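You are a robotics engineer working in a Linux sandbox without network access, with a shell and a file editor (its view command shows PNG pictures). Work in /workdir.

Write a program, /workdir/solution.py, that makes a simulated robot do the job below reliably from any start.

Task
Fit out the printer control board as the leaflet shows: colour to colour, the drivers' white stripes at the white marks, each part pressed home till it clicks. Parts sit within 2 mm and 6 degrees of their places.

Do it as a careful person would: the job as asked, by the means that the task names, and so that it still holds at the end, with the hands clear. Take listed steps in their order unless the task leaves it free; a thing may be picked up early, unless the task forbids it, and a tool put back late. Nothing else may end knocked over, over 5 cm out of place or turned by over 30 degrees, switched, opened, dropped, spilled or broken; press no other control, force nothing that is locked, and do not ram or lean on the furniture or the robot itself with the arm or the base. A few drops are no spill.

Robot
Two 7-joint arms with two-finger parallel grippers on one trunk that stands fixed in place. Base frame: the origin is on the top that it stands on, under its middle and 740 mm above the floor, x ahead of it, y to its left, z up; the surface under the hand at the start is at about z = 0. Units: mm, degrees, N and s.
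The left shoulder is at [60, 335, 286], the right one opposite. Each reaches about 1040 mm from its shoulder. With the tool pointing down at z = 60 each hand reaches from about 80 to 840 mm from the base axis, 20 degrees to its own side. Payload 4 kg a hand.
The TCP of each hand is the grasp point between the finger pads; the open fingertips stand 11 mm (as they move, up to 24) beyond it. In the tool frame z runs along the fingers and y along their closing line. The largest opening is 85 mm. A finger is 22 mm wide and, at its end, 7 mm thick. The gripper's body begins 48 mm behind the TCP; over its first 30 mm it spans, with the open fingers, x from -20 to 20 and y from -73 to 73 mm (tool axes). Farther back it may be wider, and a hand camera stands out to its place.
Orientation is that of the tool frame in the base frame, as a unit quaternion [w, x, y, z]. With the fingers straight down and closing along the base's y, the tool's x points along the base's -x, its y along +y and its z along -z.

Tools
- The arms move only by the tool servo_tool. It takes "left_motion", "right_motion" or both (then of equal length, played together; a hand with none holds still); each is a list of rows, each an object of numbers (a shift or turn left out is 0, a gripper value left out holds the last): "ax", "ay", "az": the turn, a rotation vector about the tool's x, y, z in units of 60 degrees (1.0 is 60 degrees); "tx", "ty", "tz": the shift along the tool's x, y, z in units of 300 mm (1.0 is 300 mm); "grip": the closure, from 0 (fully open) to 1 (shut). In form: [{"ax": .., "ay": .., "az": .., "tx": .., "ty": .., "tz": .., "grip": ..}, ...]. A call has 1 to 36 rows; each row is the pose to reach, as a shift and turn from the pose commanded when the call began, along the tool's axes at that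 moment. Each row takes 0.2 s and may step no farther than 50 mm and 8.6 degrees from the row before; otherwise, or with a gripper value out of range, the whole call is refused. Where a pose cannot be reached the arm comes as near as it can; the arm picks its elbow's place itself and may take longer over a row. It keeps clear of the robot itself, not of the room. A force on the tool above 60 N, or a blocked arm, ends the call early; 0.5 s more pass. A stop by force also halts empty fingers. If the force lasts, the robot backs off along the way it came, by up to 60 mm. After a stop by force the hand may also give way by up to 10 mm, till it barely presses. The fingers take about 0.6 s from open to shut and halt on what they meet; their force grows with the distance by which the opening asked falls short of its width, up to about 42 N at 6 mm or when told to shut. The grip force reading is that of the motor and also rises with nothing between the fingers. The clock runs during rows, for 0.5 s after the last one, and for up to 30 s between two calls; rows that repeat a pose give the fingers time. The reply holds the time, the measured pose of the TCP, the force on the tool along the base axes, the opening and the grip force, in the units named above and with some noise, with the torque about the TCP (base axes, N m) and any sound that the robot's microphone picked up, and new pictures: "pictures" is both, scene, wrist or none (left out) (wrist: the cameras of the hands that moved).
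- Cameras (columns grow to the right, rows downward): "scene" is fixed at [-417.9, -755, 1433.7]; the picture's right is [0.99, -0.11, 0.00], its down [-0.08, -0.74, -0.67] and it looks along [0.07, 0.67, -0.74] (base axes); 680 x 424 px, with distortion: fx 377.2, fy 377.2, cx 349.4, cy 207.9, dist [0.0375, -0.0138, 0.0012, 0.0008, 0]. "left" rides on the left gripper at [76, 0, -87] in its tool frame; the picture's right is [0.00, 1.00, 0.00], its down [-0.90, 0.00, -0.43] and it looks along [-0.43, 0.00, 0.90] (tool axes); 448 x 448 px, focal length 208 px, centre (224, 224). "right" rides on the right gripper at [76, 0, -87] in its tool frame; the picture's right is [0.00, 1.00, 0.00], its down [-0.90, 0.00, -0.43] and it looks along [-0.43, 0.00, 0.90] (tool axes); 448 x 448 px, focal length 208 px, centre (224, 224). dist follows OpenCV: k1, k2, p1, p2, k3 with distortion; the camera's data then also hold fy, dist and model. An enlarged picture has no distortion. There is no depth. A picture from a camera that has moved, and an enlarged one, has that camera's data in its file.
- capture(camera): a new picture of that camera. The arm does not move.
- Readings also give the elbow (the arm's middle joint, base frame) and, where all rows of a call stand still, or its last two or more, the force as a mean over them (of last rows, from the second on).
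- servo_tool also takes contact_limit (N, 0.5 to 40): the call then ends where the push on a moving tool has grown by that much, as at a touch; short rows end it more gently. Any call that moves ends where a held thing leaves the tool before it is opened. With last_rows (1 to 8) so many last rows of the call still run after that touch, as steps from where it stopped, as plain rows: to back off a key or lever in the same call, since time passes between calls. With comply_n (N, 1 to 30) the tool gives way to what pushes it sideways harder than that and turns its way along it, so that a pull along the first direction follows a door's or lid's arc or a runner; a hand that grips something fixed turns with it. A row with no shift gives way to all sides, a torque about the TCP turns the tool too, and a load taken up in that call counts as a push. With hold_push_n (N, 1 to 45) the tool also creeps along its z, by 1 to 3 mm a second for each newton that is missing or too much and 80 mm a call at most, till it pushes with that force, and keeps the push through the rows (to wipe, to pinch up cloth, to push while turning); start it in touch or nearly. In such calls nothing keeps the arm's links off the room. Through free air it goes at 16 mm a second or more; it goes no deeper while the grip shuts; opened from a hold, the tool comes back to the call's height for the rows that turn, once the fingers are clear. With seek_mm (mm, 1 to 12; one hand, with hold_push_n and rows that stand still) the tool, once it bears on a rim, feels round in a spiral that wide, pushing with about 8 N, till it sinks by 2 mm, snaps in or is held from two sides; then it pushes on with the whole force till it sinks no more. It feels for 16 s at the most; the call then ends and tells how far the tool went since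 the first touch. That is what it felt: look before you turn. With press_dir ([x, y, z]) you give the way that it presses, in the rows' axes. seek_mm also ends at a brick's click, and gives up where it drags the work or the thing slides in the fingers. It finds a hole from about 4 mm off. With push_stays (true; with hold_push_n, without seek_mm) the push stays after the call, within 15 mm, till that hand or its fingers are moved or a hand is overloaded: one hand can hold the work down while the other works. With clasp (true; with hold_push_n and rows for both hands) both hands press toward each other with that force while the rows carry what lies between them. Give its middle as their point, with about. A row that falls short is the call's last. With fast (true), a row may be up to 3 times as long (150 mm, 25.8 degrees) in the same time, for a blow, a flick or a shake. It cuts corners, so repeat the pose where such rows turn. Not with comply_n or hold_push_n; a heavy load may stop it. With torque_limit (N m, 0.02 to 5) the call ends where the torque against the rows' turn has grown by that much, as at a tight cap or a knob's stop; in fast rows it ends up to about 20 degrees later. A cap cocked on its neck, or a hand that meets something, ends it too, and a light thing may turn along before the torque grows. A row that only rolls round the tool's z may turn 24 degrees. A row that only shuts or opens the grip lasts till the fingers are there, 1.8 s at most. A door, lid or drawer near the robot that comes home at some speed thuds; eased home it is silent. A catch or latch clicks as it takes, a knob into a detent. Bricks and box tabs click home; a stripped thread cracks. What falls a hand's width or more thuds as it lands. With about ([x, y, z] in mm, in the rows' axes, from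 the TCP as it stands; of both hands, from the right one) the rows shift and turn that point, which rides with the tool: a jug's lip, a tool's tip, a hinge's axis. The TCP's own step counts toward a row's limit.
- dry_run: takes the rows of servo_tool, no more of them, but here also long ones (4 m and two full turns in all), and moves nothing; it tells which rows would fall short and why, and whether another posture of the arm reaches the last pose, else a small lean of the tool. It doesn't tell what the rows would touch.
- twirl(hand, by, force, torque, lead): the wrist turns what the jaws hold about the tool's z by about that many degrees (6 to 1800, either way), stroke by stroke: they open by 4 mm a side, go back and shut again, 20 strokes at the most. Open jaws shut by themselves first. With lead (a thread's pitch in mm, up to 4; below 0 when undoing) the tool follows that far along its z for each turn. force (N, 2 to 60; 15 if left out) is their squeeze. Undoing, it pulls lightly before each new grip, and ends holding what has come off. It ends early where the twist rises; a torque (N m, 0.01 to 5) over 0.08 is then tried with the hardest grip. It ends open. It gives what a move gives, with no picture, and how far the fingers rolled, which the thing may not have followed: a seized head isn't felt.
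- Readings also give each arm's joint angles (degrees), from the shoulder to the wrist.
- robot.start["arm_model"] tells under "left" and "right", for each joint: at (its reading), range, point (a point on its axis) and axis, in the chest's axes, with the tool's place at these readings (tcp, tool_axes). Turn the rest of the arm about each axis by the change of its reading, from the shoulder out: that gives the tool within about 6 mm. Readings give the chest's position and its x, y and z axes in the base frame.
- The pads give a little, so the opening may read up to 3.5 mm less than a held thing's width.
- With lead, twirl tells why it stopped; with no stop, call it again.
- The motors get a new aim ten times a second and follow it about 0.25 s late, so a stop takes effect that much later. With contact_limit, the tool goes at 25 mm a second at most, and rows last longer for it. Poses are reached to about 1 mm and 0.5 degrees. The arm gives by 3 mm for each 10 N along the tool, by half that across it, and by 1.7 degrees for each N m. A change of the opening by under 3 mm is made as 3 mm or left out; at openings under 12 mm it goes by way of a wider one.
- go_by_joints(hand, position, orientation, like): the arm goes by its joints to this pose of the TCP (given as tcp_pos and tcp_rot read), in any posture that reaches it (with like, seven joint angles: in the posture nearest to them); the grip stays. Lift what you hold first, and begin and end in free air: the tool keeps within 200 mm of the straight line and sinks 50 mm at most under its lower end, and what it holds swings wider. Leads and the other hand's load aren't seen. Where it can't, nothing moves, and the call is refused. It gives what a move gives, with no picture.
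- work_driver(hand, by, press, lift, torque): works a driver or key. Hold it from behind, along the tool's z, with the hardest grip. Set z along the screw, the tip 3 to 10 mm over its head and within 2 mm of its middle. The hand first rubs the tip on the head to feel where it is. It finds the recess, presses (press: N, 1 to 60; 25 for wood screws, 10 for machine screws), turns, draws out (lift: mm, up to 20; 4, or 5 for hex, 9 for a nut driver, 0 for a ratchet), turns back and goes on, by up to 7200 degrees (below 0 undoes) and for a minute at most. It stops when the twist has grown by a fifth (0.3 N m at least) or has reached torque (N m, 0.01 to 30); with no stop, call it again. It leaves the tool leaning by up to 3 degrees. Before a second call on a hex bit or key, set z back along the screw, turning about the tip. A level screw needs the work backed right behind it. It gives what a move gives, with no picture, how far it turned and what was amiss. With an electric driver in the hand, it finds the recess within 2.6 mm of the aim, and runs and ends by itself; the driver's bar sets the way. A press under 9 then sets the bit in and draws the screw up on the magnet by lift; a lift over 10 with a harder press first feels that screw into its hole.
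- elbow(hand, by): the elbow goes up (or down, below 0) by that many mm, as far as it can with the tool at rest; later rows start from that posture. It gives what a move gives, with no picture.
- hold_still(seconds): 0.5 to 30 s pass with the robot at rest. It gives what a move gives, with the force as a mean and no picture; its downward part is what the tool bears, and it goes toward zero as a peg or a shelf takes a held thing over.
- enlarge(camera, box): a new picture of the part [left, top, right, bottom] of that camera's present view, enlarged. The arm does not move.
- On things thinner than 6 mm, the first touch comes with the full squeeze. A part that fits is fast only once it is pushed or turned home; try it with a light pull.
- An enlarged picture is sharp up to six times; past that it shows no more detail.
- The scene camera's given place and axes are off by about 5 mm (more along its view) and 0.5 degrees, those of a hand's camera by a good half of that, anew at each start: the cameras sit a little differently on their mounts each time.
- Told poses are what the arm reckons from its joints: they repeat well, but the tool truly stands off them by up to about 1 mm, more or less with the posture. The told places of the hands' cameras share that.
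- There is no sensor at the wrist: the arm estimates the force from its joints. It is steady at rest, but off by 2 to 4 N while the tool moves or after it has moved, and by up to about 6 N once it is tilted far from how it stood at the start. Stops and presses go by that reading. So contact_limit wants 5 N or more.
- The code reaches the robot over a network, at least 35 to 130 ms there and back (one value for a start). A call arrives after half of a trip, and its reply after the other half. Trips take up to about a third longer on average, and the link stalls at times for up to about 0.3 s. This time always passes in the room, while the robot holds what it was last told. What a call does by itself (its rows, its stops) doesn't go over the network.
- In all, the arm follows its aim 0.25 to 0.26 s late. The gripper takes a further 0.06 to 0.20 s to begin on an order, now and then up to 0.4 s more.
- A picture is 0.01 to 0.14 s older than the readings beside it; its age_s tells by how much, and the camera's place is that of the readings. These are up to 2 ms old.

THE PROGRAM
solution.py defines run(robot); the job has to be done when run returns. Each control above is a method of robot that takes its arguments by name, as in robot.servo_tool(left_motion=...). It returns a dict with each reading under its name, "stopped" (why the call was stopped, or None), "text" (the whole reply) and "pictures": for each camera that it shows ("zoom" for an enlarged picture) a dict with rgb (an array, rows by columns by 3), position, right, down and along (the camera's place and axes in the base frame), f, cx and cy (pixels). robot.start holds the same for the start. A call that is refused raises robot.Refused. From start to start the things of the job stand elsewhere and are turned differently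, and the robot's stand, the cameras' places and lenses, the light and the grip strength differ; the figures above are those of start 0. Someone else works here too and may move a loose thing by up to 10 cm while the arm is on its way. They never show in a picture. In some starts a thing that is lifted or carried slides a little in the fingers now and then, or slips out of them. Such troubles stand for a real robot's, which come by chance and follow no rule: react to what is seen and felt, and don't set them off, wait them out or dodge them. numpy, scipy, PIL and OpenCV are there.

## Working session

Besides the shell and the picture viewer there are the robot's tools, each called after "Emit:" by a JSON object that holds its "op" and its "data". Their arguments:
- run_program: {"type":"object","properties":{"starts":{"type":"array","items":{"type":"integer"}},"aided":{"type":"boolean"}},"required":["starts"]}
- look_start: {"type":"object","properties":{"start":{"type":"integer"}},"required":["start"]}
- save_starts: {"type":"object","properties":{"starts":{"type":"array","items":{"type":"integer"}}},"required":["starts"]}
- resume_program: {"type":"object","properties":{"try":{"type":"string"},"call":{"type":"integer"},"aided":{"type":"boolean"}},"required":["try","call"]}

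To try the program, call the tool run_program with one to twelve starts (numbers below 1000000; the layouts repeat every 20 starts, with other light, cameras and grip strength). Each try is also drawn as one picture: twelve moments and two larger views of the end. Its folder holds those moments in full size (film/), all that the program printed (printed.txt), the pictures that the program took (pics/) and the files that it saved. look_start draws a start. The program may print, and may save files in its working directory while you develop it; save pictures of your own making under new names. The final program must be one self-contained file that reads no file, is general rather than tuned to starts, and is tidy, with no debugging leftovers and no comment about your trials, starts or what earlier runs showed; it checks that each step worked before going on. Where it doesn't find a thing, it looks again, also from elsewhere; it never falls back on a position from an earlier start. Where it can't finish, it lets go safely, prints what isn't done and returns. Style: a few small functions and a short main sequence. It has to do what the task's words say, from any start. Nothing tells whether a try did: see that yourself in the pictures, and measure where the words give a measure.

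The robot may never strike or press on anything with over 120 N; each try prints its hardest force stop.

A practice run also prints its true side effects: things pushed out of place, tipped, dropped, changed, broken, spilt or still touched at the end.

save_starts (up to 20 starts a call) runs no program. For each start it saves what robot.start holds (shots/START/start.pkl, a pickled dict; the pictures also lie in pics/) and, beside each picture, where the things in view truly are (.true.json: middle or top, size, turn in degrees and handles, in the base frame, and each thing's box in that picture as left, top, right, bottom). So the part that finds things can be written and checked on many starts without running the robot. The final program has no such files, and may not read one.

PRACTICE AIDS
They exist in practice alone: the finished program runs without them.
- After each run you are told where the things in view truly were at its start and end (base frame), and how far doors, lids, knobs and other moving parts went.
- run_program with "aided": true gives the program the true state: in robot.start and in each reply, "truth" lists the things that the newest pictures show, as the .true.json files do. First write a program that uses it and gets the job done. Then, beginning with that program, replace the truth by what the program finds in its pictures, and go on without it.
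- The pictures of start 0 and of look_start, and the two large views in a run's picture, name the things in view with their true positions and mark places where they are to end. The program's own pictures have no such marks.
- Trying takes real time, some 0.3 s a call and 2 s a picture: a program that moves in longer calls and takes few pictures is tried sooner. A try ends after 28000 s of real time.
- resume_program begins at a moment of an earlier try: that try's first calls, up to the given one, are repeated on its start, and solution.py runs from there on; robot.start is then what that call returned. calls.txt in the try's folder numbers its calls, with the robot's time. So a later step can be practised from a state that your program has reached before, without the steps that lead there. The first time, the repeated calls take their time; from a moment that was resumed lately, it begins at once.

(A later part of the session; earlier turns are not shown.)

```bash
cd /workdir; cat src/h_work.py; cat dev/t_chain.py
```

```text
# ---------------------------------------------------------------- handling the parts

FIRM_PUSH, HARD_PUSH = 28, 53  # N: with the part in the fingers; with the fingertips on top of it


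def look_down(bench, arm, point, yaw, radius, opening):
    """An enlarged picture of a point from close above it, with the hand turned to this yaw if it can be."""
    T = arm.over(tool_pose(point, yaw))
    bench.make_room(arm)
    if arm.awkwardness(T) < np.inf and clearance(hand_boxes(opening), T, bench.bodies())[0] > 8 and arm.reaches(T):
        bench.go(arm, T, opening)
    else:
        bench.go_look(arm, point, 175, range(-45, 46, 15))
    return arm.zoom(point, radius)


def locate(bench, part, T, view, span):
    """The part's pose in this view, near T and at that height, and how well its edges match."""
    view = bench.blocked(view, part)
    far = search(part.shape, T, view, span, np.arange(-2, 3) * 35 / part.radius)
    far = shifted(far, view.on_plane(view.project(apply(far, part.middle)), apply(T, part.middle)[2]) - apply(far, part.middle))
    fits = [fit(part.shape, start, [view], (2, 2, 0.05, 0.05, 0.05, 4)) for start in (T, far)]
    return max(((found, edge_match(part.shape, found, [view])) for found in fits), key=lambda found: found[1])


def wrong_way_round(bench, part, T, view):
    return bench.likeness(part, T @ part.twin, view) > bench.likeness(part, T, view) + 0.04


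def confirm(bench, grasp):
    """Look at the part once more with the hand that is to take it, and set the grasp by that picture."""
    arm, part = grasp.arm, grasp.part
    view = look_down(bench, arm, part.centre(), yaw_of(part.T @ grasp.G), part.radius + 22, grasp.opening)
    T, match = locate(bench, part, part.T, view, 8)
    if match < 0.35 or bench.likeness(part, T, view) < 0.42:
        part.lose(part.centre())
        raise Setback(f"the {part.name} is not where it was")
    if wrong_way_round(bench, part, T, view):
        part.T = T @ part.twin
        raise Setback(f"the {part.name} lies the other way round")
    part.T = T
    track_trays(bench, view)
    grasp = Grasp(arm, part, grasp.facing, T, grasp.goal, grasp.final, bench.bodies(part))
    if grasp.cost == np.inf:
        raise Setback(f"the fingers have no room at the {part.name}")
    return grasp


def lower(arm, T, beyond=0):
    """Go down to T, or so far beyond it, till something is touched; gives the height left over T."""
    for limit in (6, 9):
        if (arm.aim - T)[2, 3] > 9:
            arm.move(shifted(T, 7 * UP), step=5, contact_limit=limit + 3)
        if (arm.aim - T)[2, 3] < 9:
            arm.move(shifted(T, -beyond * UP), step=1.5, settle=1, contact_limit=limit)
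        if (arm.tool - T)[2, 3] < 1.5 or limit == 9:
            return (arm.tool - T)[2, 3]
        arm.move(shifted(arm.aim, 3 * UP))


def rise(arm):
    arm.move(shifted(arm.aim, 12 * UP), step=6)
    arm.move(arm.over(arm.aim), step=20)


def pick(bench, grasp):
    """Take the part and lift it clear."""
    arm, part, T = grasp.arm, grasp.part, grasp.start @ grasp.G
    bench.go(arm, arm.over(T), grasp.opening)
    if abs(arm.width - grasp.opening) > 1.5:
        arm.grip(grasp.opening)
    height = lower(arm, T, 2 * grasp.touch)
    if height < 1.5:
        if grasp.touch or arm.reply["stopped"]:
            arm.move(shifted(arm.aim, ((T - arm.aim)[2, 3] + max(height + 1.2, 0.3)) * UP), settle=1)
        arm.grip(0)
        if -4 < arm.width - grasp.width < 1.5:
            arm.grasp, arm.held = grasp, inv(shifted(T, (arm.tool - T)[2, 3] * UP)) @ grasp.start
            part.T = None
            return rise(arm)
        arm.grip(grasp.opening)
    rise(arm)
    raise Setback(f"the fingers missed the {part.name}")


def release(arm):
    """Ease off the push, open the fingers a little and rise."""
    grasp, arm.grasp = arm.grasp, None
    arm.move(shifted(arm.tool, -0.8 * UP), step=2, settle=1)
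    arm.grip(grasp.width + 5)
    rise(arm)


def set_down(bench, arm, T):
    """Lay the held part down at this pose and let go."""
    part = arm.grasp.part
    bench.go(arm, arm.over(T @ inv(arm.held)))
    if any(gap(T, holder)[0] < 8 for holder in bench.holders(part)):
        T = aim_at_holder(bench, arm, T)
    height = lower(arm, T @ inv(arm.held), 3)
    arm.check_hold()
    if height > 4:
        bench.barred.append((part.shape.boxes, arm.tool @ arm.held))
        rise(arm)
        raise Setback(f"something is in the way of the {part.name}")
    part.T, part.last_seen = T, apply(T, part.middle)
    if part.doubtful or np.abs(T[2, :3]).max() < 0.99:
        part.lose(part.last_seen)
    release(arm)


def aim_at_holder(bench, arm, T):
    """Bring the held part close over the holder near T; gives its pose in there."""
    part = arm.grasp.part
    for height in (part.travel + 12, part.travel + 2):
        arm.check_hold()
        view = arm.zoom(T[:3, 3] + (arm.tool @ arm.held - T)[:3, 3] / 2, 55)
        track_held(arm, view)
        track_trays(bench, view)
        T = min(bench.holders(part), key=lambda holder: sum(gap(T, holder)))
        lower(arm, shifted(T, height * UP) @ inv(arm.held))
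    return T


def track_held(arm, view):
    """Measure the part in the fingers; it is taken to have slid only where the picture clearly says so."""
    part = arm.grasp.part
    ray, across = unit(apply(arm.tool @ arm.held, part.middle) - view.T[:3, 3]), arm.tool[:3, 1]
    axes = np.linalg.qr(np.c_[across, ray, np.cross(across, ray)])[0]

    def best(slides):
        """Of the slides (out of the fingers, round the pads, unlikeliness) the one that matches best, refined."""
        poses = [(arm.tool @ pose((0, 0, out), (0, turn, 0)) @ arm.held, price) for out, turn, price in slides]
        poses.sort(key=lambda tried: tried[1] - edge_match(part.shape, tried[0], [view]))
        poses = [(fit(part.shape, T, [view], (0.5, 0.3, 1, 2, 0.7, 0.7), axes=axes, reaches=(3, 2, 2)), price) for T, price in poses[:3]]
        return max(((edge_match(part.shape, T, [view]) - price, inv(arm.tool) @ T) for T, price in poses), key=lambda found: found[0])

    match, held = max(best([(0, 0, 0)]), best([(out, 0, 0.1) for out in np.arange(-3, 9.1, 0.33)]), key=lambda found: found[0])
    if match > 0.2 and (held - arm.held)[2, 3] > 1.6:
        held = best([(out, turn, (out - 3) ** 2 / 50 + turn ** 2 / 300) for out in range(1, 8) for turn in range(-8, 9)])[1]
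    if match > 0.2:
        arm.held = held


def hang_lower(arm, by):
    """The held part was felt to hang so much lower than believed; of such poses take the one that suits a picture."""
    part, ahead = arm.grasp.part, unit(np.cross(arm.tool[:3, 1], UP))
    T = arm.tool @ pose((0, 0, -by / arm.tool[2, 2])) @ arm.held
    view = arm.zoom(apply(T, part.middle), max(48, 1.2 * part.radius))
    x = max(np.arange(-4, 4.1, 0.25), key=lambda x: edge_match(part.shape, shifted(T, x * ahead), [view]) - abs(x) / 40)
    arm.held = inv(arm.tool) @ shifted(T, x * ahead)


def take_aim(bench, arm, span):
    """Measure the held part and the board in one picture; True if the board is about where it was."""
    part = arm.grasp.part
    arm.check_hold()
    view = arm.zoom((apply(arm.tool @ arm.held, part.middle) + apply(bench.board @ part.seat, part.middle)) / 2, max(48, 1.2 * part.radius))
    track_held(arm, view)
    return track_board(bench, view, span)


def push(bench, arm, rest, limit, depth):
    """Press straight down, yielding sideways, till the part clicks, the force is reached or the tool has sunk so deep."""
    floor = arm.tool[2, 3] - depth
    for _ in range(40):
        force = arm.force - rest
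        if bench.clicked() or force[2] > limit or arm.tool[2, 3] < floor:
            return
        arm.send([shifted(arm.aim, (*np.clip(0.2 * force[:2], -1, 1), -np.clip((limit - force[2]) / 4, 1, 2.5)))] * 2)
        if arm.reply["stopped"]:
            return


def holds_fast(bench, arm, rest):
    """Draw the held part back a little; if it clicks or pulls at the board, it is in its socket and goes down again."""
    down = arm.tool
    arm.move(shifted(down, 4 * UP), step=4, settle=2)
    fast = bench.clicked() or (arm.force - rest)[2] < -6
    if fast:
        arm.move(down, step=2)
    return fast


def hover(bench, arm, seat):
    """Bring the held part over its seat (given in the board's frame), wherever the board now stands."""
    for _ in range(4):
        if arm.awkwardness(bench.board @ seat @ inv(arm.held)) == np.inf:
            break
        bench.go(arm, arm.over(bench.board @ seat @ inv(arm.held)))
        if not take_aim(bench, arm, 8):
            look_for_board(bench, arm, [bench.board[:3, 3]] * 3)
        elif gap(arm.tool, arm.over(bench.board @ seat @ inv(arm.held)))[0] < 12:
            return
    raise Setback(f"the {arm.grasp.part.name} cannot be brought to its place")


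def insert(bench, arm, seat):
    """Set the held part into its seat and push it in."""
    grasp, part = arm.grasp, arm.grasp.part

    def at(height):
        return shifted(bench.board @ seat, height * UP) @ inv(arm.held)

    hover(bench, arm, seat)
    for tries, (x, y) in enumerate(((0, 0), (0, 0), (0.9, 0), (-0.9, 0), (0, 0.9), (0, -0.9))):
        if clearance(hand_sweep(grasp.width, grasp.width + 4), at(grasp.spare + 1.5), bench.bodies(part))[0] < 0:
            raise Setback(f"the fingers have no room at the place of the {part.name}")
        if lower(arm, at(part.travel + 4)) > 1.5:
            arm.move(shifted(arm.aim, 4 * UP))
        if not take_aim(bench, arm, 2.5):
            hover(bench, arm, seat)
            lower(arm, at(part.travel + 4))
        offset = np.r_[unit(arm.tool[:2, 1]) @ [[y, -x], [x, y]], 0]
        arm.move(shifted(at(part.travel + 2), offset), settle=1, contact_limit=10)
        rest = arm.force
        arm.move(shifted(at(-1.5), offset), step=1.5, contact_limit=7)
        push(bench, arm, rest, 11 + 3 * tries, part.travel + 3)
        arm.check_hold()
        height = (arm.tool - at(0))[2, 3]
        if height < max(part.travel, 3):
            push(bench, arm, rest, FIRM_PUSH, max(height, 0) + 1)
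            height = (arm.tool - at(0))[2, 3]
        if height < -4 and not bench.clicked():
            break
        if bench.clicked() or height < (part.travel - 2.2 if part.travel else 3) or holds_fast(bench, arm, rest):
            part.inserted, part.proud = True, max(1.5, height)
            return release(arm)
        if height > part.travel + 1.2:
            hang_lower(arm, min(height - max(part.travel, 1.5), 6))
    rise(arm)
    raise Setback(f"the {part.name} does not go in")


def check_seat(bench, arm, part, yaw):
    """Look whether the part stands in its place, the right way round; if not, it counts as loose again."""
    part.proud *= not bench.clicked()
    view = look_down(bench, arm, apply(bench.board @ part.seat, part.middle), yaw, part.radius + 30, 0)
    if not track_board(bench, view, 4):
        look_for_board(bench, arm, [bench.board[:3, 3]] * 3)
        raise Setback("the control board has moved")
    seat = bench.part_pose(part)
    T, match = (seat, 1) if bench.clicked() else locate(bench, part, seat, view, 3)
    distance, angle = gap(T, seat)
    if match < 0.3:
        part.lose(seat[:3, 3])
    elif wrong_way_round(bench, part, T, view):
        part.inserted, part.T = False, T @ part.twin
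    elif distance > 2.5 + 0.4 * part.proud or angle > 6:
        part.unseat(T)
    if not part.inserted:
        raise Setback(f"the {part.name} is not in its place")


def press_home(bench, part):
    """Press on the part with the shut fingertips till it clicks."""
    arm, on_top = presses(bench, part)[0]
    part.failures.append((arm, bench.board @ on_top))
    check_seat(bench, arm, part, yaw_of(bench.board @ on_top))
    T = bench.board @ on_top
    bench.go(arm, arm.over(T), 0)
    rest = arm.force
    if lower(arm, shifted(T, (part.proud + 3) * UP), part.proud + 5) < 1.5:
        push(bench, arm, rest, HARD_PUSH, part.proud + 5)
    part.proud = np.clip((arm.tool - T)[2, 3], 0, part.travel + 2)
    arm.move(shifted(T, 15 * UP), step=6)
    rise(arm)


def carry(bench, grasp):
    """Take the part and bring it to the grasp's goal; where that fails, lay it back."""
    arm, part, seat = grasp.arm, grasp.part, inv(bench.board) @ grasp.goal
    part.failures.append((arm, grasp.start @ grasp.G))
    bench.make_room(arm)
    if not (arm.reaches(grasp.start @ grasp.G) and arm.reaches(grasp.goal @ grasp.G)):
        raise Setback(f"the {arm.side} arm does not reach the {part.name}")
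    grasp = confirm(bench, grasp)
    try:
        pick(bench, grasp)
        insert(bench, arm, seat) if grasp.final else set_down(bench, arm, grasp.goal)
        part.failures.pop()
    finally:
        let_go(bench, arm)
        if part.T is None and not part.inserted and np.linalg.norm((part.last_seen - (bench.board @ part.seat)[:3, 3])[:2]) < 30:
            part.inserted, part.proud = True, part.travel / 2  # it may have fallen into its place


def let_go(bench, arm):
    """Whatever the hand still holds goes back to where it was taken."""
    for _ in range(3):
        with contextlib.suppress(Setback, bench.robot.Refused):
            if arm.grasp:
                arm.check_hold()
                arm.grasp.part.doubtful = True
                set_down(bench, arm, arm.grasp.start)
    if arm.grasp:
        lower(arm, shifted(arm.aim, -arm.aim[2, 3] * UP))
        arm.grasp.part.lose(arm.tool[:3, 3])
        release(arm)


def drag_clear(bench, part):
    """Where the fingers have no room round a part, draw it under the shut fingertips to where it lies freer."""
    for arm, T, way in drags(bench, part):
        if arm.reaches(T):
            bench.go(arm, arm.over(T), 0)
            if lower(arm, T, 3) < 3:
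                arm.move(shifted(arm.aim, way), step=3, hold_push_n=5, press_dir=(-T[2, :3]).tolist())
            part.lose(part.centre() + way)
            return rise(arm)
    raise Setback(f"there is no way to take the {part.name}")


def advance(bench, part):
    """Take the part one step further, from wherever it now is."""
    arm = next((arm for arm in bench.arms if not arm.parked), bench.arms[0])
    if not part.inserted:
        if part.T is None:
            find_part(bench, part)
        grasp = plan(bench, part)
        part.stuck += not grasp
        if grasp:
            carry(bench, grasp)
        elif part.stuck % 2:
            part.lose(part.centre())
        else:
            drag_clear(bench, part)
    elif bench.clicked():
        check_seat(bench, arm, part, yaw_of(arm.tool))
        part.done = True
    else:
        press_home(bench, part)
        part.presses += 1
        if not bench.clicked() and part.presses % 2 == 0:
            part.unseat(shifted(bench.board @ part.seat, part.proud * UP))


def fit_part(bench, part):
    for _ in range(20):
        with contextlib.suppress(Setback, bench.robot.Refused):
            advance(bench, part)
        if part.done:
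            return
        if part.vain_searches == 4:
            break
    raise Setback(f"the {part.name} could not be fitted")


def persist(bench, tries, step, *arguments):
    """Run a step, again after each setback."""
    for left in reversed(range(tries)):
        try:
            return step(bench, *arguments)
        except Setback:
            if not left:
                raise


def run(robot):
    bench = Bench(robot)
    try:
        survey(bench)
        for part in bench.parts:
            fit_part(bench, part)
    except (Setback, robot.Refused) as setback:
        print(f"Stopped: {setback}. Not fitted:", ", ".join(part.name for part in bench.parts if not part.done))
    for arm in bench.arms:
        try:
            arm.park(bench.bodies())
        except (Setback, robot.Refused):
            rise(arm)
exec(open('dev/top.py').read().split("if __name__")[0])
cv2.setNumThreads(1)
def show(g): return f"{g.arm.side[0]}{'F' if g.final else 'h' if abs(g.goal[2,3]-10)<.1 and g.part.kind=='fuse' else 'r'}{g.cost:.1f}"+('' if g.final else '(%.0f)'%np.degrees(np.arccos(np.clip(g.goal[2,2],-1,1))))
def lay(p,R,at):
    T=R@pose(-p.middle); return pose(np.array(at)-apply(T,corners(p.shape.boxes))[:,2].min()*UP)@T
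rng=np.random.default_rng(int(sys.argv[1])); files=sorted(glob.glob('runs/02[56]*/state_00.pkl'))
for rep in range(int(sys.argv[2])):
  for n in map(int,sys.argv[3].split(',')):
    for k in (range(len(leaflet_parts()[n].rests)) if len(sys.argv)<5 else map(int,sys.argv[4].split(','))):
        f=rng.choice(files).replace('state_00','state_%02d'%n); b,p=ld(f); rest=p.rests[k]
        if abs(abs(rest[2,0])-np.sin(np.radians(78)))<1e-3 or (p.kind=='fuse' and k==0): continue
        p.T=None; bodies=b.bodies()
        while True:
            at=b.board[:3,3]+(rng.uniform(-80,90),rng.uniform(-300,300),0); R=pose(turn=(0,0,rng.uniform(0,360)))@rest
            ok=[z for z in (0,8) if clearance(p.shape.boxes,lay(p,R,(*at[:2],z+.3)),bodies)[0]>0 and clearance(np.zeros((1,2,3)),pose((*at[:2],z-1)),bodies)[0]<0]
            if ok: break
        p.T=lay(p,R,(*at[:2],ok[0])); o=[]; c=p.centre().round()
        for _ in range(6):
            g=plan(b,p)
            if not g:
                d=next(drags(b,p),None); o.append('drag' if d else 'STUCK')
                if not d: break
                p.T=shifted(p.T,d[2]); continue
            o.append(show(g))
            if g.final: break
            p.T=g.goal
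            if p.kind.startswith('radio') and abs(abs(p.T[2,0])-np.sin(np.radians(78)))<1e-3: p.T=lay(p,pose(turn=turn_of(p.T))@pose(turn=(0,-12,0)),(*p.centre()[:2],8))
            if p.kind=='driver' and abs(p.T[2,2]+.208)<.01: p.T=lay(p,pose(turn=turn_of(p.T))@pose(turn=(0,12*np.sign(p.T[2,0]),0)),(*p.centre()[:2],8)); assert abs(p.T[2,2])<.01
        else: o.append('LOOP')
        print(f[5:16],p.name,turn_of(rest).round()+0,c,'>'.join(o),flush=True)
```

```bash
cd /workdir; cat src/a_geom.py src/b_shapes.py; cat dev/top.py
```

```text
import contextlib
import functools
import itertools
import re

import cv2
import numpy as np
from scipy.optimize import least_squares
from scipy.spatial import KDTree
from scipy.spatial.transform import Rotation


# ---------------------------------------------------------------- poses (4 x 4 matrices, mm and degrees)

def pose(at=(0, 0, 0), turn=(0, 0, 0)):
    """A pose from a place and a rotation vector."""
    T = np.eye(4)
    T[:3, :3] = cv2.Rodrigues(np.radians(np.array(turn, float)))[0]
    T[:3, 3] = at
    return T


def turn_of(T):
    return Rotation.from_matrix(T[:3, :3]).as_rotvec(degrees=True)


def inv(T):
    out = np.eye(4)
    out[:3, :3] = T[:3, :3].T
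    out[:3, 3] = -T[:3, :3].T @ T[:3, 3]
    return out


def apply(T, points):
    return np.asarray(points, float) @ T[:3, :3].T + T[:3, 3]


def shifted(T, by):
    return pose(by) @ T


def gap(A, B):
    """Distance and angle between two poses."""
    return np.linalg.norm(A[:3, 3] - B[:3, 3]), np.linalg.norm(turn_of(inv(A) @ B))


def wrap(angle):
    return (angle + 180) % 360 - 180


def unit(v):
    return v / np.maximum(np.linalg.norm(v, axis=-1, keepdims=True), 1e-9)


# ---------------------------------------------------------------- shapes of the things

UP = np.array([0, 0, 1.0])


class Shape:
    """A body as boxes, with points along the edges that a camera can see of it."""

    def __init__(self, spacing=0.8):
        self.spacing = spacing
        self.boxes = np.zeros((0, 2, 3))
        self.edges = np.zeros((0, 13))  # point, tangent, the two faces' normals, rounding
        self.skins = []  # corners, normal (of a flat patch), whether it has the part's colour

    def line(self, a, b, n1, n2, radius=0.0):
        length = np.linalg.norm(b - a)
        count = int(np.clip(round(length / self.spacing) - 1, 1, 40))
        s = (np.arange(count)[:, None] + 1) / (count + 1)
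        rest = np.r_[(b - a) / length, n1, n2, radius]
        self.edges = np.vstack([self.edges, np.c_[a + s * (b - a), np.tile(rest, (count, 1))]])

    def box(self, x, y, z, size, coloured=False, radius=0.0, edges="all"):
        """A box with its middle at x, y, from z upward; edges: 'all', 'upper', 'top' or None."""
        half = np.array(size, float) / 2
        mid = np.array([x, y, z + half[2]])
        self.boxes = np.concatenate([self.boxes, [[mid - half, mid + half]]])
        if coloured is not None:
            self.skins.append((corners(self.boxes[-1:]), None, coloured))
        E = np.eye(3)
        for (i, j, k), sj, sk in itertools.product(((0, 1, 2), (1, 2, 0), (2, 0, 1)), (-1, 1), (-1, 1)):
            n1, n2 = sj * E[j], sk * E[k]
            if edges and (n1 + n2)[2] >= {"all": -1, "upper": 0, "top": 1}[edges]:
                at = mid + (n1 + n2) * (half - radius)
                self.line(at - E[i] * (half - radius), at + E[i] * (half - radius), n1, n2, radius)

    def patch(self, mid, size, normal=UP, coloured=False):
        """A rectangle of another colour on a face."""
        mid, normal = np.array(mid, float), np.array(normal, float)
        u, v = (np.eye(3)[i] * size[k] / 2 for k, i in enumerate(np.flatnonzero(normal == 0)))
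        ring = [mid - u - v, mid + u - v, mid + u + v, mid - u + v]
        self.skins.append((np.array(ring), normal, coloured))
        for a, b in zip(ring, ring[1:] + ring[:1]):
            self.line(a, b, normal, normal)

    def circle(self, x, y, z, r):
        """A disc of another colour on a top face."""
        a = np.linspace(0, 2 * np.pi, int(2 * np.pi * r / self.spacing), endpoint=False)
        out, up = np.c_[np.cos(a), np.sin(a), 0 * a], np.tile(UP, (len(a), 1))
        self.skins.append((out * r + [x, y, z], UP, False))
        self.edges = np.vstack([self.edges, np.c_[out * r + [x, y, z], np.cross(up, out), up, up, 0 * a]])


def corners(boxes):
    return boxes[:, list(itertools.product((0, 1), repeat=3)), np.arange(3)].reshape(-1, 3)


def driver_shape(colour):
    s = Shape()
    for x in (-6.35, 6.35):
        s.box(x, 0, 6, (2.54, 20.32, 2.5))
        for i in range(8):
            s.box(x, (i - 3.5) * 2.54, 0, (0.8, 0.8, 6), coloured=None)
    s.box(0, 0, 8.5, (15.24, 20.32, 1.6), True, 0.1)
    s.patch((0, 8.45, 10.12), (14.6, 3))
    s.patch((0, -2, 10.12), (8.1, 8.1), coloured=colour == "yellow")  # the gold pad
    return s


def heatsink_shape():
    s = Shape(1.0)
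    s.box(0, 0, 0, (13, 13, 2), None)
    for x, y in itertools.product((-5.5, -1.83, 1.83, 5.5), repeat=2):
        s.box(x, y, 2, (2, 2, 10), None, edges="upper" if max(abs(x), abs(y)) > 5 else "top")
    s.skins.append((corners(np.array([[(-6.3, -6.3, 0), (6.3, 6.3, 11.5)]])), None, True))
    return s


def fuse_shape():
    s = Shape(0.6)
    for y in (-4.65, 4.65):
        s.box(0, y, 0, (0.8, 5.2, 6.5))
    s.box(0, 0, 6.5, (5, 19, 12.5), True, 0.5)
    return s


def block_shape(poles):
    s = Shape()
    s.box(0, 0, 0, (5.08 * poles, 7, 8.5), True, 0.6)
    s.box(0, 0, 8, (5.08 * poles, 13, 12), True, 0.4)
    for x in (np.arange(poles) - (poles - 1) / 2) * 5.08:
        s.circle(x, 0, 20.2, 1.9)
        s.patch((x, -6.7, 14), (3.2, 4), (0, -1, 0))
    return s


def radio_shape():
    s = Shape()
    s.box(0, 0, 0, (10, 3, 6.5), edges=None)
    s.box(0, 0, 6.5, (12, 6, 2.5), edges=None)
    s.box(0, 0, 9, (18, 24, 1.6), True, 0.2)
    s.box(0, 0, 10.6, (15, 16, 3.2), False, 0.3, "upper")
    return s


def fan_shape():
    s = Shape(1.5)
    s.box(0, 0, 0, (88, 44, 12), True)
    for side in (-1, 1):
        s.patch((side * 22, 0, 12.02), (39, 39))
        s.patch((side * 22, 0, -0.02), (39, 39), -UP)
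        s.box(side * 53, 0, 0, (18, 14, 5), True, edges="top")
        s.box(side * 70, 0, 0, (12.5, 12.5, 7.9), None, edges=None)
        s.circle(side * 70, 0, 8, 8.7)
        ring = s.skins.pop()[0]
        s.skins.append((np.vstack([ring, ring * [1, 1, 0]]), None, True))
        s.circle(side * 70, 0, 8.02, 3.9)
    return s


PCB, RIM, HOLDER = 14.6, 23.05, 16.5
DRIVER_PLACES = {"red": -42, "green": -14, "blue": 14, "yellow": 42}
SOCKETS = [(colour, x + d, 28, (4.7, 22.9), (2.7, 20.9)) for colour, x in DRIVER_PLACES.items() for d in (-6.35, 6.35)] + [
    ("green", -64, -30, (25, 11.7), (22.5, 9.15)), ("orange", -28, -30, (19.9, 11.7), (17.4, 9.15)),
    ("red", 4, -30, (6.9, 20.7), (3.1, 16.9)), ("blue", 30, -30, (6.9, 20.7), (3.1, 16.9)),
    (None, 64, -30, (14.3, 7.3), (12.1, 5.1))]


def board_shape():
    s = Shape(2.0)
    s.box(0, 0, 0, (220, 150, 8), None, edges=None)
    s.box(0, 0, 8, (170, 110, PCB - 8), None, edges="top")
    for colour, x, y, outer, mouth in SOCKETS:
        s.box(x, y, PCB, (*outer, RIM - PCB), colour, edges="upper")
        s.patch((x, y, RIM), mouth, coloured=colour)
    for x in DRIVER_PLACES.values():
        s.patch((x, 43.5, PCB), (16.1, 3.1))
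        s.box(x, 7, PCB, (5, 5, 6.3), None, edges=None)
        s.circle(x, 7, 21, 2.65)
    for side in (-1, 1):
        s.box(side * 70, 28, PCB, (13, 13, 25.8), None, edges=None)
        s.box(side * 70, 28, 40.6, (6.5, 6.5, 9.9), None, edges=None)
        s.circle(side * 70, 28, 40.55, 6.6)
        s.circle(side * 70, 28, 50.55, 2.5)
        s.circle(side * 80, 50, 16.5, 2.5)
        s.circle(side * 80, -50, 16.5, 2.5)
    s.box(-72, -4, PCB, (12, 12, 6.9), None, edges="upper")
    s.box(79, -4, PCB, (12, 9, 3.25), None, edges="top")
    s.box(0, -7, PCB, (14, 14, 1.3), None, edges="top")
    return s


def tray_shape(holders, slotted=False):
    """A wooden parts board with its black holders."""
    s = Shape(2.0)
    s.box(0, 0, 0, (170, 220, 8))
    for x, y, size in holders:
        s.box(x, y, 8, (*size, HOLDER - 8))
        if slotted:
            s.patch((x, y, HOLDER), np.subtract(size, 3.8))
    return s


BOARD = board_shape()
FUSE_HOLDERS = [(60, -70), (20, -70)]
TRAYS = [tray_shape([(x, y, (8, 17)) for x in (-40, 40) for y in (-75, -25)]),
         tray_shape([(x, y, (8.1, 22)) for x, y in FUSE_HOLDERS] + [(-45, -75, (27.5, 14.2)), (-45, -20, (22.4, 14.2)), (40, -18, (17.2, 10.2))], True)]
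SIDES = [(0, 0, 0), (180, 0, 0), (90, 0, 0), (-90, 0, 0), (0, 90, 0), (0, -90, 0)]


class Part:
    """A part: its shape, its seat on the board, and where it is believed to be."""

    def __init__(self, colour, kind, shape, seat, travel, body, axes, turns, rests, tipping=()):
        self.name, self.colour, self.kind, self.shape = f"{colour} {kind}", colour, kind, shape
        self.seat = pose(seat)
        self.travel = travel  # from the mouth of its socket to home
        self.body = np.array([(-body[0] / 2, -body[1] / 2, body[2]), (body[0] / 2, body[1] / 2, body[3])])  # where it is gripped
        self.axes = axes  # along which the fingers may close on it, the better first
        self.turns = [pose(turn=(0, 0, a)) for a in range(0, 360, 360 // turns)]  # turns that leave it the same
        self.rests = [pose(turn=turn) for turn in rests]  # the ways it can lie
        self.layings = self.rests[kind == "fuse":] + [pose(turn=turn) for turn in tipping]  # the ways it can be laid down
        half_turn = pose(turn=(180, 0, 0) if kind == "fuse" else (0, 0, 180))
        self.twin = pose(self.body.mean(0)) @ half_turn @ pose(-self.body.mean(0))  # the turn in which it looks most alike
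        points = corners(shape.boxes)
        self.middle = (points.min(0) + points.max(0)) / 2
        self.radius = np.linalg.norm(points - self.middle, axis=1).max()
        self.top = points[:, 2].max()
        self.T, self.last_seen = None, None  # its pose while it lies loose; where to look for it first
        self.inserted = self.done = False
        self.proud = 0  # how high it stands over home
        self.presses = self.stuck = self.vain_searches = 0  # how often it was pressed, could not be taken, could not be found
        self.doubtful = False  # it may lie askew, so it is to be laid down and looked at afresh
        self.failures = []  # arms and tool poses with which it could not be handled

    def centre(self):
        return apply(self.T, self.middle)

    def lose(self, near):
        self.T, self.last_seen, self.inserted, self.doubtful = None, np.r_[near[:2], 12], False, False

    def unseat(self, T):
        self.T, self.inserted, self.doubtful = T, False, True

    def failures_like(self, arm, T):
        """How often this arm has failed at the part with the tool turned about as in these poses."""
        return sum((other is arm) * ((P[:3, :3] * T[..., :3, :3]).sum((-1, -2)) > 2.8) for other, P in self.failures)


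def leaflet_parts():
    """The parts in the order of the leaflet's steps."""
    drivers = [Part(c, "driver", driver_shape(c), (x, 28, RIM - 6), 6, (15.24, 20.32, 6, 10.1), (1, 0), 1, SIDES,
                    [(0, 102, 0), (0, -102, 0)]) for c, x in DRIVER_PLACES.items()]
    heatsinks = [Part(c, "heatsink", heatsink_shape(), (x, 27, RIM + 4.1), 0, (13, 13, 0, 12), (1, 0), 4, SIDES[:3])
                 for c, x in DRIVER_PLACES.items()]
    fuses = [Part(c, "fuse", fuse_shape(), (x, -30, RIM - 6.5), 6.5, (5, 19, 6.5, 19), (1, 0), 2, SIDES[:3] + SIDES[4:5])
             for c, x in (("red", 4), ("blue", 30))]
    blocks = [Part(c, "terminal block", block_shape(poles), (x, -30, RIM - 8), 8, (5.08 * poles, 13, 8, 20), (0, 1), 1, SIDES)
              for c, x, poles in (("green", -64, 4), ("orange", -28, 3))]
    radio = Part("purple", "radio module", radio_shape(), (64, -30, RIM - 6.5), 6.5, (18, 24, 6.5, 10.6), (1, 0), 2,
                 SIDES[:2] + [(41, 0, 0), (0, 66, 0)], [(0, 78, 0)])
    fan = Part("teal", "fan bridge", fan_shape(), (0, 28, 40.6), 10, (88, 44, 0, 12), (1,), 2, SIDES[:1])
    return drivers + heatsinks + fuses + blocks + [radio, fan]

exec(open('dev/load.py').read())
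def top(b,c,half=130,px=440,extra=()):
    im=np.full((px,px,3),255,np.uint8); s=px/2/half
    def P(p): return np.round(np.c_[px/2-(p[:,1]-c[1])*s,px/2-(p[:,0]-c[0])*s]).astype(np.int32)
    def draw(boxes,T,col,fill=False):
        for bx in boxes:
            h=cv2.convexHull(P(apply(T,corners(bx[None]))))
            cv2.fillConvexPoly(im,h,col) if fill else cv2.polylines(im,[h],True,col,1,cv2.LINE_AA)
    for sh,T in b.trays: draw(sh.boxes[:1],T,(150,200,230),True); draw(sh.boxes[1:],T,(0,0,0),True)
    draw(BOARD.boxes,b.board,(90,90,90))
    for bx,T in b.scenery: draw(bx,T,(200,0,200))
    C=dict(red=(0,0,255),green=(0,160,0),blue=(255,0,0),yellow=(0,200,200),orange=(0,128,255),purple=(200,0,150),teal=(160,160,0))
    for p in b.parts:
        if b.part_pose(p) is not None: draw(p.shape.boxes,b.part_pose(p),C[p.colour])
    for bx,T in extra: draw(bx,T,(80,80,80))
    for a in b.arms:
        d=unit(a.shoulder[:2]-c[:2]); cv2.arrowedLine(im,(px//2,px//2),(int(px/2-d[1]*60),int(px/2-d[0]*60)),(0,0,0) if a.side=='left' else (0,0,200),1,cv2.LINE_AA)
    return im
def ld(f):
    b=load_state(f); n=int(f[-6:-4])
    for p in b.parts[:n]: p.inserted=p.done=True
    return b,b.parts[n]
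if __name__=='__main__':
    ims=[]
    for f in sys.argv[1:]:
        b,p=ld(f); ims.append(top(b,p.centre(),100 if p.radius<30 else 300)); print(f,p.centre(),p.T[:3,:3].round(2).tolist(),b.board[:3,3],yaw_of(b.board@DOWN))
    while len(ims)%2: ims.append(ims[0]*0)
    cv2.imwrite('dev/m.png',np.vstack([np.hstack(ims[i:i+2]) for i in range(0,len(ims),2)]))
```

```bash
cd /workdir; cat src/e_arm.py; cat build.sh; cat dev/dbg3.py
```

```text
# ---------------------------------------------------------------- arms

DOWN = pose(turn=(0, 180, 0))
MOUNT = pose((76.35, 0, -87), (0, -25.5, 0)) @ pose(turn=(0, 0, 90))
TABLE_CLEAR = 68


class Setback(Exception):
    """A step did not work; the caller looks again and retries."""


def tool_pose(at, yaw, lean=(0, 0, 0)):
    """The tool pointing down, leaned (about y: above 0 lifts the camera), then turned about the vertical."""
    return pose(at, (0, 0, yaw)) @ pose(turn=lean) @ DOWN


def yaw_of(T):
    """The turn of tool poses about the vertical."""
    return np.degrees(np.arctan2(-T[..., 1, 0] - T[..., 0, 1], T[..., 1, 1] - T[..., 0, 0]))


def lean_of(T):
    return np.degrees(np.arccos(np.clip(-T[..., 2, 2], -1, 1)))


def tip_length(width):
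    """How far the fingertips stand beyond the TCP."""
    return np.interp(width, [0, 12, 17, 25, 34, 51, 68, 85], [24.1, 24.5, 24.4, 24, 23.2, 20.8, 16.8, 11])


def hand_boxes(width):
    """The hand as boxes in the tool frame; the first four are the fingers."""
    t, w = tip_length(width), width / 2
    boxes = []
    for s in (-1, 1):
        boxes += [[(-11, s * w, t - 38), (11, s * (w + 7), t)], [(-8, s * (w + 7), t - 44), (8, s * (w + 14), t - 6)]]
    for s in (-1, 1):
        boxes += [[(-16, s * w, t - 58), (16, s * (w + 28), t - 39)], [(-19, s * w / 2, t - 76), (19, s * (w + 42), t - 58)]]
    boxes += [[(-20, -73, -110), (20, 73, -48)], [(-55, -40, -150), (40, 40, -86)], [(40, -16, -130), (102, 16, -83)],
              [(40, -46, -185), (85, 46, -135)], [(-48, -48, -360), (48, 48, -150)]]
    return np.sort(np.array(boxes, float), axis=1)


def clearance(boxes, T, bodies, shifts=np.zeros((1, 3))):
    """For each shift of the boxes at pose T, their least gap (below 0: overlap) to the bodies, up to 10 mm."""
    least = np.full(len(shifts), 10.0)
    mid, half = boxes.mean(1), (boxes[:, 1] - boxes[:, 0]) / 2
    for others, B in bodies:
        rel = inv(B) @ T
        A = rel[:3, :3].T
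        crossed = (A[:, None, [1, 2, 0]] * np.eye(3)[:, [2, 0, 1]] - A[:, None, [2, 0, 1]] * np.eye(3)[:, [1, 2, 0]]).reshape(9, 3)
        axes = unit(np.vstack([np.eye(3), A, crossed[np.linalg.norm(crossed, axis=1) > 0.05]])).T
        apart = (apply(rel, mid) @ axes)[:, None] - others.mean(1) @ axes
        span = (half @ np.abs(A @ axes))[:, None] + (others[:, 1] - others[:, 0]) / 2 @ np.abs(axes)
        moves = shifts @ B[:3, :3] @ axes
        near = (np.abs(apart) - span - np.abs(moves).max(0)).max(2) < 10
        if near.any():
            least = np.minimum(least, (np.abs(apart[near] + moves[:, None]) - span[near]).max(2).min(1))
    return least


def between(stations, step, turn):
    """Poses along stations given as (x, y, z, yaw, lean vector), at most step and turn apart."""
    poses = []
    for a, b in zip(stations, stations[1:]):
        d = b - a
        count = int(np.ceil(max(np.linalg.norm(d[:3]) / step, np.linalg.norm(d[3:]) / turn, 1e-6)))
        poses += [tool_pose(s[:3], s[3], s[4:]) for s in a + d * np.arange(1, count + 1)[:, None] / count]
    return poses


def station(T):
    return np.r_[T[:3, 3], yaw_of(T), turn_of(pose(turn=(0, 0, -yaw_of(T))) @ T @ DOWN)]


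class Arm:
    """One arm with its hand and camera."""

    def __init__(self, robot, side, scenery):
        self.robot, self.side, self.scenery = robot, side, scenery
        start = robot.start
        points = np.array(start["arm_model"][side]["point"]) + start["chest position"]
        self.shoulder = points[1]
        self.upper, self.fore = np.linalg.norm(points[3] - points[1]), np.linalg.norm(points[5] - points[3])
        self.hand = np.linalg.norm(np.array(start["arm_model"][side]["tcp"]) + start["chest position"] - points[5])
        self.mirror = 1 if start["arm_model"][side]["axis"][0][2] > 0 else -1
        self.columns = [(self.shoulder[:2], 190), (self.shoulder[:2] * [1, -1], 190), (np.array(start["chest position"][:2]), 130)]
        self.grasp = self.held = None  # what the hand holds, and its pose in the tool's frame
        self.parked = False
        self.clicks = 0  # parts heard to snap in, less those heard to pop out
        self.read(start)
        self.aim = self.home = self.tool
        self.mount = MOUNT
        self.lens = start["pictures"][side]
        self.white = table_white(self.lens["rgb"])

    def read(self, reply):
        w, x, y, z = reply[self.side + "_tcp_rot"]
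        self.tool = pose(reply[self.side + "_tcp_pos"], Rotation.from_quat([x, y, z, w]).as_rotvec(degrees=True))
        self.width = reply[self.side + "_grip_width"]
        self.force = np.array(reply[self.side + "_wrist_force"])
        self.joints = np.array(reply[self.side + "_joint angles"])
        self.elbow = np.array(reply[self.side + "_elbow"])
        self.reply = reply
        self.clicks += sum(1 if sound == "snap" else -1 for sound in re.findall(r"snap|\bpop", str(reply.get("heard", ""))))

    def rows(self, poses):
        rows, last = [], np.zeros(3)
        for T in poses:
            step = inv(self.aim) @ T
            turn = turn_of(step)
            turn = min((turn, turn - 360 * unit(turn)), key=lambda option: np.linalg.norm(option - last))
            rows.append(dict(zip(("tx", "ty", "tz", "ax", "ay", "az"), map(float, np.r_[step[:3, 3] / 300, turn / 60]))))
            last = turn
        return rows

    def send(self, poses, opening=None, **options):
        rows = self.rows(poses)
        if opening is not None:
            rows = [dict(row, grip=float(np.clip(1 - opening / 85, 0, 1))) for row in rows]
        self.read(self.robot.servo_tool(**{self.side + "_motion": rows}, **options))
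        self.aim = self.tool if self.reply["stopped"] else poses[-1]

    def play(self, poses, opening=None, **options):
        """Run the tool through these poses in free air; True if nothing stopped it."""
        for i in range(0, len(poses), 20):
            length = gap(self.aim, poses[i:i + 20][-1])[0]
            self.send(poses[i:i + 20], opening, **options)
            distance, angle = gap(self.aim, self.tool)
            error = np.r_[(self.tool - self.aim)[:3, 3], turn_of(self.tool @ inv(self.aim))]
            self.aim = nudged(self.aim, error if distance > 1 or angle > 1 else error / 4, self.aim[:3, 3])
            if self.reply["stopped"] or distance > 3 + 0.012 * length or angle > 2:
                return False
        return True

    def move(self, T, step=40.0, settle=0, **options):
        """Go straight to a pose near by."""
        a, b = station(self.aim), station(T)
        b[3] = a[3] + wrap(b[3] - a[3])
        return self.play(between([a, b], step, 8) + [T] * settle, **options)

    def grip(self, opening):
        self.send([self.aim], opening)

    def check_hold(self):
        if self.width < self.grasp.width - 6:
            part, self.grasp = self.grasp.part, None
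            part.lose(self.tool[:3, 3])
            raise Setback(f"the {part.name} slipped out")

    def boxes(self):
        """The hand and what it holds."""
        if not self.grasp:
            return hand_boxes(self.width)
        points = apply(self.held, corners(self.grasp.part.shape.boxes))
        return np.concatenate([hand_boxes(self.grasp.width), [[points.min(0), points.max(0)]]])

    def wrist(self, T):
        """From the shoulder to the wrist."""
        return T[..., :3, 3] - self.hand * T[..., :3, 2] - self.shoulder

    def highest_elbow(self, T):
        d, ahead = np.linalg.norm(self.wrist(T), axis=-1, keepdims=True), unit(self.wrist(T))
        along = (d * d + self.upper ** 2 - self.fore ** 2) / (2 * d)
        return along * ahead + np.sqrt(np.maximum(self.upper ** 2 - along ** 2, 0)) * unit(UP - ahead[..., 2:] * ahead)

    def strain(self, T):
        """0 where the arm reaches these poses with ease, 1 and more where it cannot."""
        d = np.linalg.norm(self.wrist(T), axis=-1)
        bend = np.degrees(np.arccos(np.clip((unit(self.wrist(T) - self.highest_elbow(T)) * T[..., :3, 2]).sum(-1), -1, 1)))
        crowding = [room - slim - np.linalg.norm(T[..., :2, :] @ (x, 0, z, 1) - column, axis=-1) for column, room in self.columns
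                    for x, z, slim in ((0, 0, 35), (0, -150, 0), (0, -300, 0), (60, -110, 0))]
        return np.max([0 * d, (300 - d) / 45, (d - 660) / 55, (bend - 90) / 22, np.max(crowding, axis=0) / 60], axis=0)

    def winding(self, T):
        """The tool's yaw from the arm's own heading; the last joint allows about 0 to 360 degrees of it."""
        return (yaw_of(T) - np.degrees(np.arctan2(self.wrist(T)[..., 1], self.wrist(T)[..., 0]))) % 360

    def awkwardness(self, T):
        lean, strain = lean_of(T), self.strain(T)
        cost = (lean / 50) ** 2 + 1.5 * strain + np.maximum(0, np.abs(self.winding(T) - 180) - 140) / 80
        return np.where((lean > 63) | (strain > 1), np.inf, cost)

    def shortfall(self, poses):
        """Why the arm could not run through these poses, or None."""
        return self.robot.dry_run(**{self.side + "_motion": self.rows(poses[:36])}).get(self.side + " hand would fall short")

    def reaches(self, T):
        why = self.shortfall([T])
        return not why or "another posture of the arm reaches" in why

    def over(self, T, extra=0):
        """The pose T, raised till the hand and its load are higher than all on the trays and the board."""
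        return shifted(T, max(0, TABLE_CLEAR + extra - apply(T, corners(self.boxes()))[:, 2].min()) * UP)

    def routes(self, T, bodies):
        """Ways to T that rise over the things on the table, cross and come down."""
        a, b = station(self.aim), station(T)
        short = wrap(b[3] - a[3])
        wound = self.mirror * self.joints[6] - wrap(self.winding(self.aim) + short - self.winding(T))
        turns = sorted((short, short - np.sign(short) * 360), key=lambda turn: max(abs(wound + turn), 172))
        for extra, upright, turn in itertools.product((0, 70, 150), (False, True), turns):
            b[3] = a[3] + turn
            a2, b2 = a.copy(), b.copy()
            a2[2], b2[2] = self.over(self.aim, extra)[2, 3], self.over(T, extra)[2, 3]
            a3, b3 = (s * [1, 1, 1, 1, 0, 0, 0] for s in (a2, b2))
            cross = [a2, a3, b3, b2] if upright else [a2, b2]
            if all(clearance(self.boxes(), P, bodies)[0] > 8 for P in between(cross, 40, 15)):
                yield [a] + cross + [b.copy()]

    def travel(self, T, bodies, opening=None):
        """Go to T without touching the bodies, from a posture with the elbow well up."""
        if self.parked or (self.elbow - self.shoulder - self.highest_elbow(self.tool))[2] < -110:
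            self.change_posture(T)
        for fresh in (False, True):
            for stations in itertools.islice(self.routes(T, bodies), 8):
                if not self.shortfall(between(stations, 150, 35)):
                    if self.play(between(stations, 42, 8) + [T], opening=opening) and (gap(T, self.tool)[0] < 1 or self.move(T)):
                        return
                    raise Setback(f"the {self.side} arm was stopped on its way")
            if not fresh:
                self.change_posture(T)
        raise Setback(f"the {self.side} arm finds no way")

    def heading(self, T):
        x, y, _ = T[:3, 3] - self.shoulder
        return np.degrees(np.arctan2(y, x))

    def swing(self, heading, distance, height, winding):
        """High over the table, go by the joints into the plain elbow-up posture; True if that worked."""
        lift = max(0, 230 - self.aim[2, 3])
        self.move(shifted(self.aim, lift * UP) @ pose(turn=(0, 0, self.mirror * self.joints[6] * lift / 1000)))
        goal = tool_pose(apply(pose((*self.shoulder[:2], 0), (0, 0, heading)), (distance, 0, height)), heading + winding)
        like = [self.mirror * heading, 20, 0, 95, 0, 65, self.mirror * np.clip(winding - 180, -170, 170)]
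        x, y, z, w = Rotation.from_matrix(goal[:3, :3]).as_quat().tolist()
        try:
            self.read(self.robot.go_by_joints(hand=self.side, position=goal[:3, 3].tolist(), orientation=[w, x, y, z],
                                              like=np.array(like).tolist()))
        except self.robot.Refused:
            return False
        self.aim, self.parked = self.tool, False
        return not self.reply["stopped"]

    def change_posture(self, T):
        self.swing(self.heading(T), np.clip(np.linalg.norm((T[:3, 3] - self.shoulder)[:2]), 330, 480), 260, self.winding(T))

    def park(self, bodies):
        """Wait high up near the own shoulder, a little outward of where the hand stood at the start."""
        heading = self.heading(self.home) + 40 * np.sign(self.shoulder[1])
        at = apply(pose((*self.shoulder[:2], 0), (0, 0, heading)), (250, 0, 450))
        if np.linalg.norm(at - self.tool[:3, 3]) > 20 and not self.swing(heading, 250, 450, 180):
            self.travel(tool_pose(at, heading + 180), bodies)
        self.parked = True

    def viewpoint(self, target, distance, yaw, lean=0, above=10):
        """The tool pose that shows the target from that distance, so many degrees above the picture's middle."""
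        T = tool_pose((0, 0, 0), yaw, (0, lean, 0))
        a = np.radians(above)
        return shifted(T, target - apply(T @ self.mount, distance * np.array([0, -np.sin(a), np.cos(a)])))

    def view(self, picture):
        """A view from the present pose; the picture's axes tell the tool's turn more finely than the readings."""
        axes = Rotation.from_matrix(np.array([picture[k] for k in ("right", "down", "along")]).T).as_matrix()
        self.tool = self.tool.copy()
        self.tool[:3, :3] = axes @ MOUNT[:3, :3].T
        return View(picture, self.tool @ self.mount, self.white, [(self.boxes()[:9], self.tool)] + self.scenery)

    def wide(self):
        return self.view(self.robot.capture(camera=self.side)["pictures"][self.side])

    def zoom(self, target, radius):
        """An enlarged picture of a ball around the target."""
        x, y, z = apply(inv(self.tool @ self.mount), target)
        size = np.array(np.shape(self.lens["rgb"])[1::-1])
        half = np.clip(self.lens["f"] * radius * np.linalg.norm([x, y, z]) / z ** 2, size[0] / 12, size.min() / 2.05)
        u, v = np.clip(self.lens["f"] * np.array([x, y]) / z + [self.lens["cx"], self.lens["cy"]], half, size - half)
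        box = [float(b) for b in (u - half, v - half, u + half, v + half)]
        return self.view(self.robot.enlarge(camera=self.side, box=box)["pictures"]["zoom"])

#!/bin/sh
cd /workdir && cat src/[a-z]_*.py "$@" > solution.py && python3 -m py_compile solution.py && rm -rf __pycache__


cv2.setNumThreads(1)
TRUTH={}; CUR={}
def tname(p): return {'driver':p.colour+' stepper driver','heatsink':p.colour+' heat sink','radio module':'radio module','fan bridge':'fan bridge'}.get(p.kind,p.name)
class Proxy:
    def __init__(s,r): s.r=r; s.start=r.start; s.Refused=r.Refused; s.note(r.start); s.spent={}
    def note(s,reply):
        for t in reply.get('truth') or []:
            t=dict({'yaw':0,'tilt':0},**t); o=TRUTH.get(t['name']); c=np.array(t['centre'])
            if o and t['name']!=CUR.get('name') and (np.abs(c-o['centre']).max()>2.5 or (abs(wrap(t['yaw']-o['yaw']))>4 and t['tilt']<45)):
                log('    MOVED',t['name'],o['centre'],o['yaw'],o['tilt'],'->',t['centre'],t['yaw'],t['tilt'],'t',o['t'],reply.get('t'))
            TRUTH[t['name']]=dict(t,t=reply.get('t'))
    def __getattr__(s,k):
        f=getattr(s.r,k)
        def g(**a):
            t=time.time(); r=f(**a); e=s.spent.setdefault(k,[0,0]); e[0]+=1; e[1]+=time.time()-t; s.note(r); return r
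        return g
def terr(p,T,frame=np.eye(4)):
    t=TRUTH.get(tname(p))
    return '' if not t else f"TRUE {((np.array(t['centre'])-apply(T,p.middle))@frame[:3,:3]).round(1)+0} yaw {t['yaw']:.0f} tilt {t['tilt']}/{np.degrees(np.arccos(np.clip(T[2,2],-1,1))):.0f}"
def _th3(r,s,arm,v):
    p=arm.grasp.part
    if TRUTH: log('       ',terr(p,arm.tool@arm.held,arm.tool)); LAST['extra']['truth']=TRUTH.get(tname(p))
_wrap('track_held',None,_th3)
_wrap('locate',None,lambda r,s,b,p,*a: TRUTH and log('       ',terr(p,r[0])))
_fit3=fit_part; _adv3=advance
def advance(b,p):
    CUR['n']+=1
    if CUR['n']>10 or time.time()-T0>6000: raise KeyError
    _adv3(b,p)
def fit_part(b,p):
    CUR.update(name=tname(p),n=0)
    try: _fit3(b,p)
    except (Setback,KeyError): log('GAVE UP',p.name)
_run3=run
def run(robot):
    robot=Proxy(robot)
    try: _run3(robot)
    finally: log('spent',{k:(v[0],round(v[1])) for k,v in robot.spent.items()},'cpu %.0f'%time.process_time(),'rss',__import__('resource').getrusage(0).ru_maxrss//1024)
```

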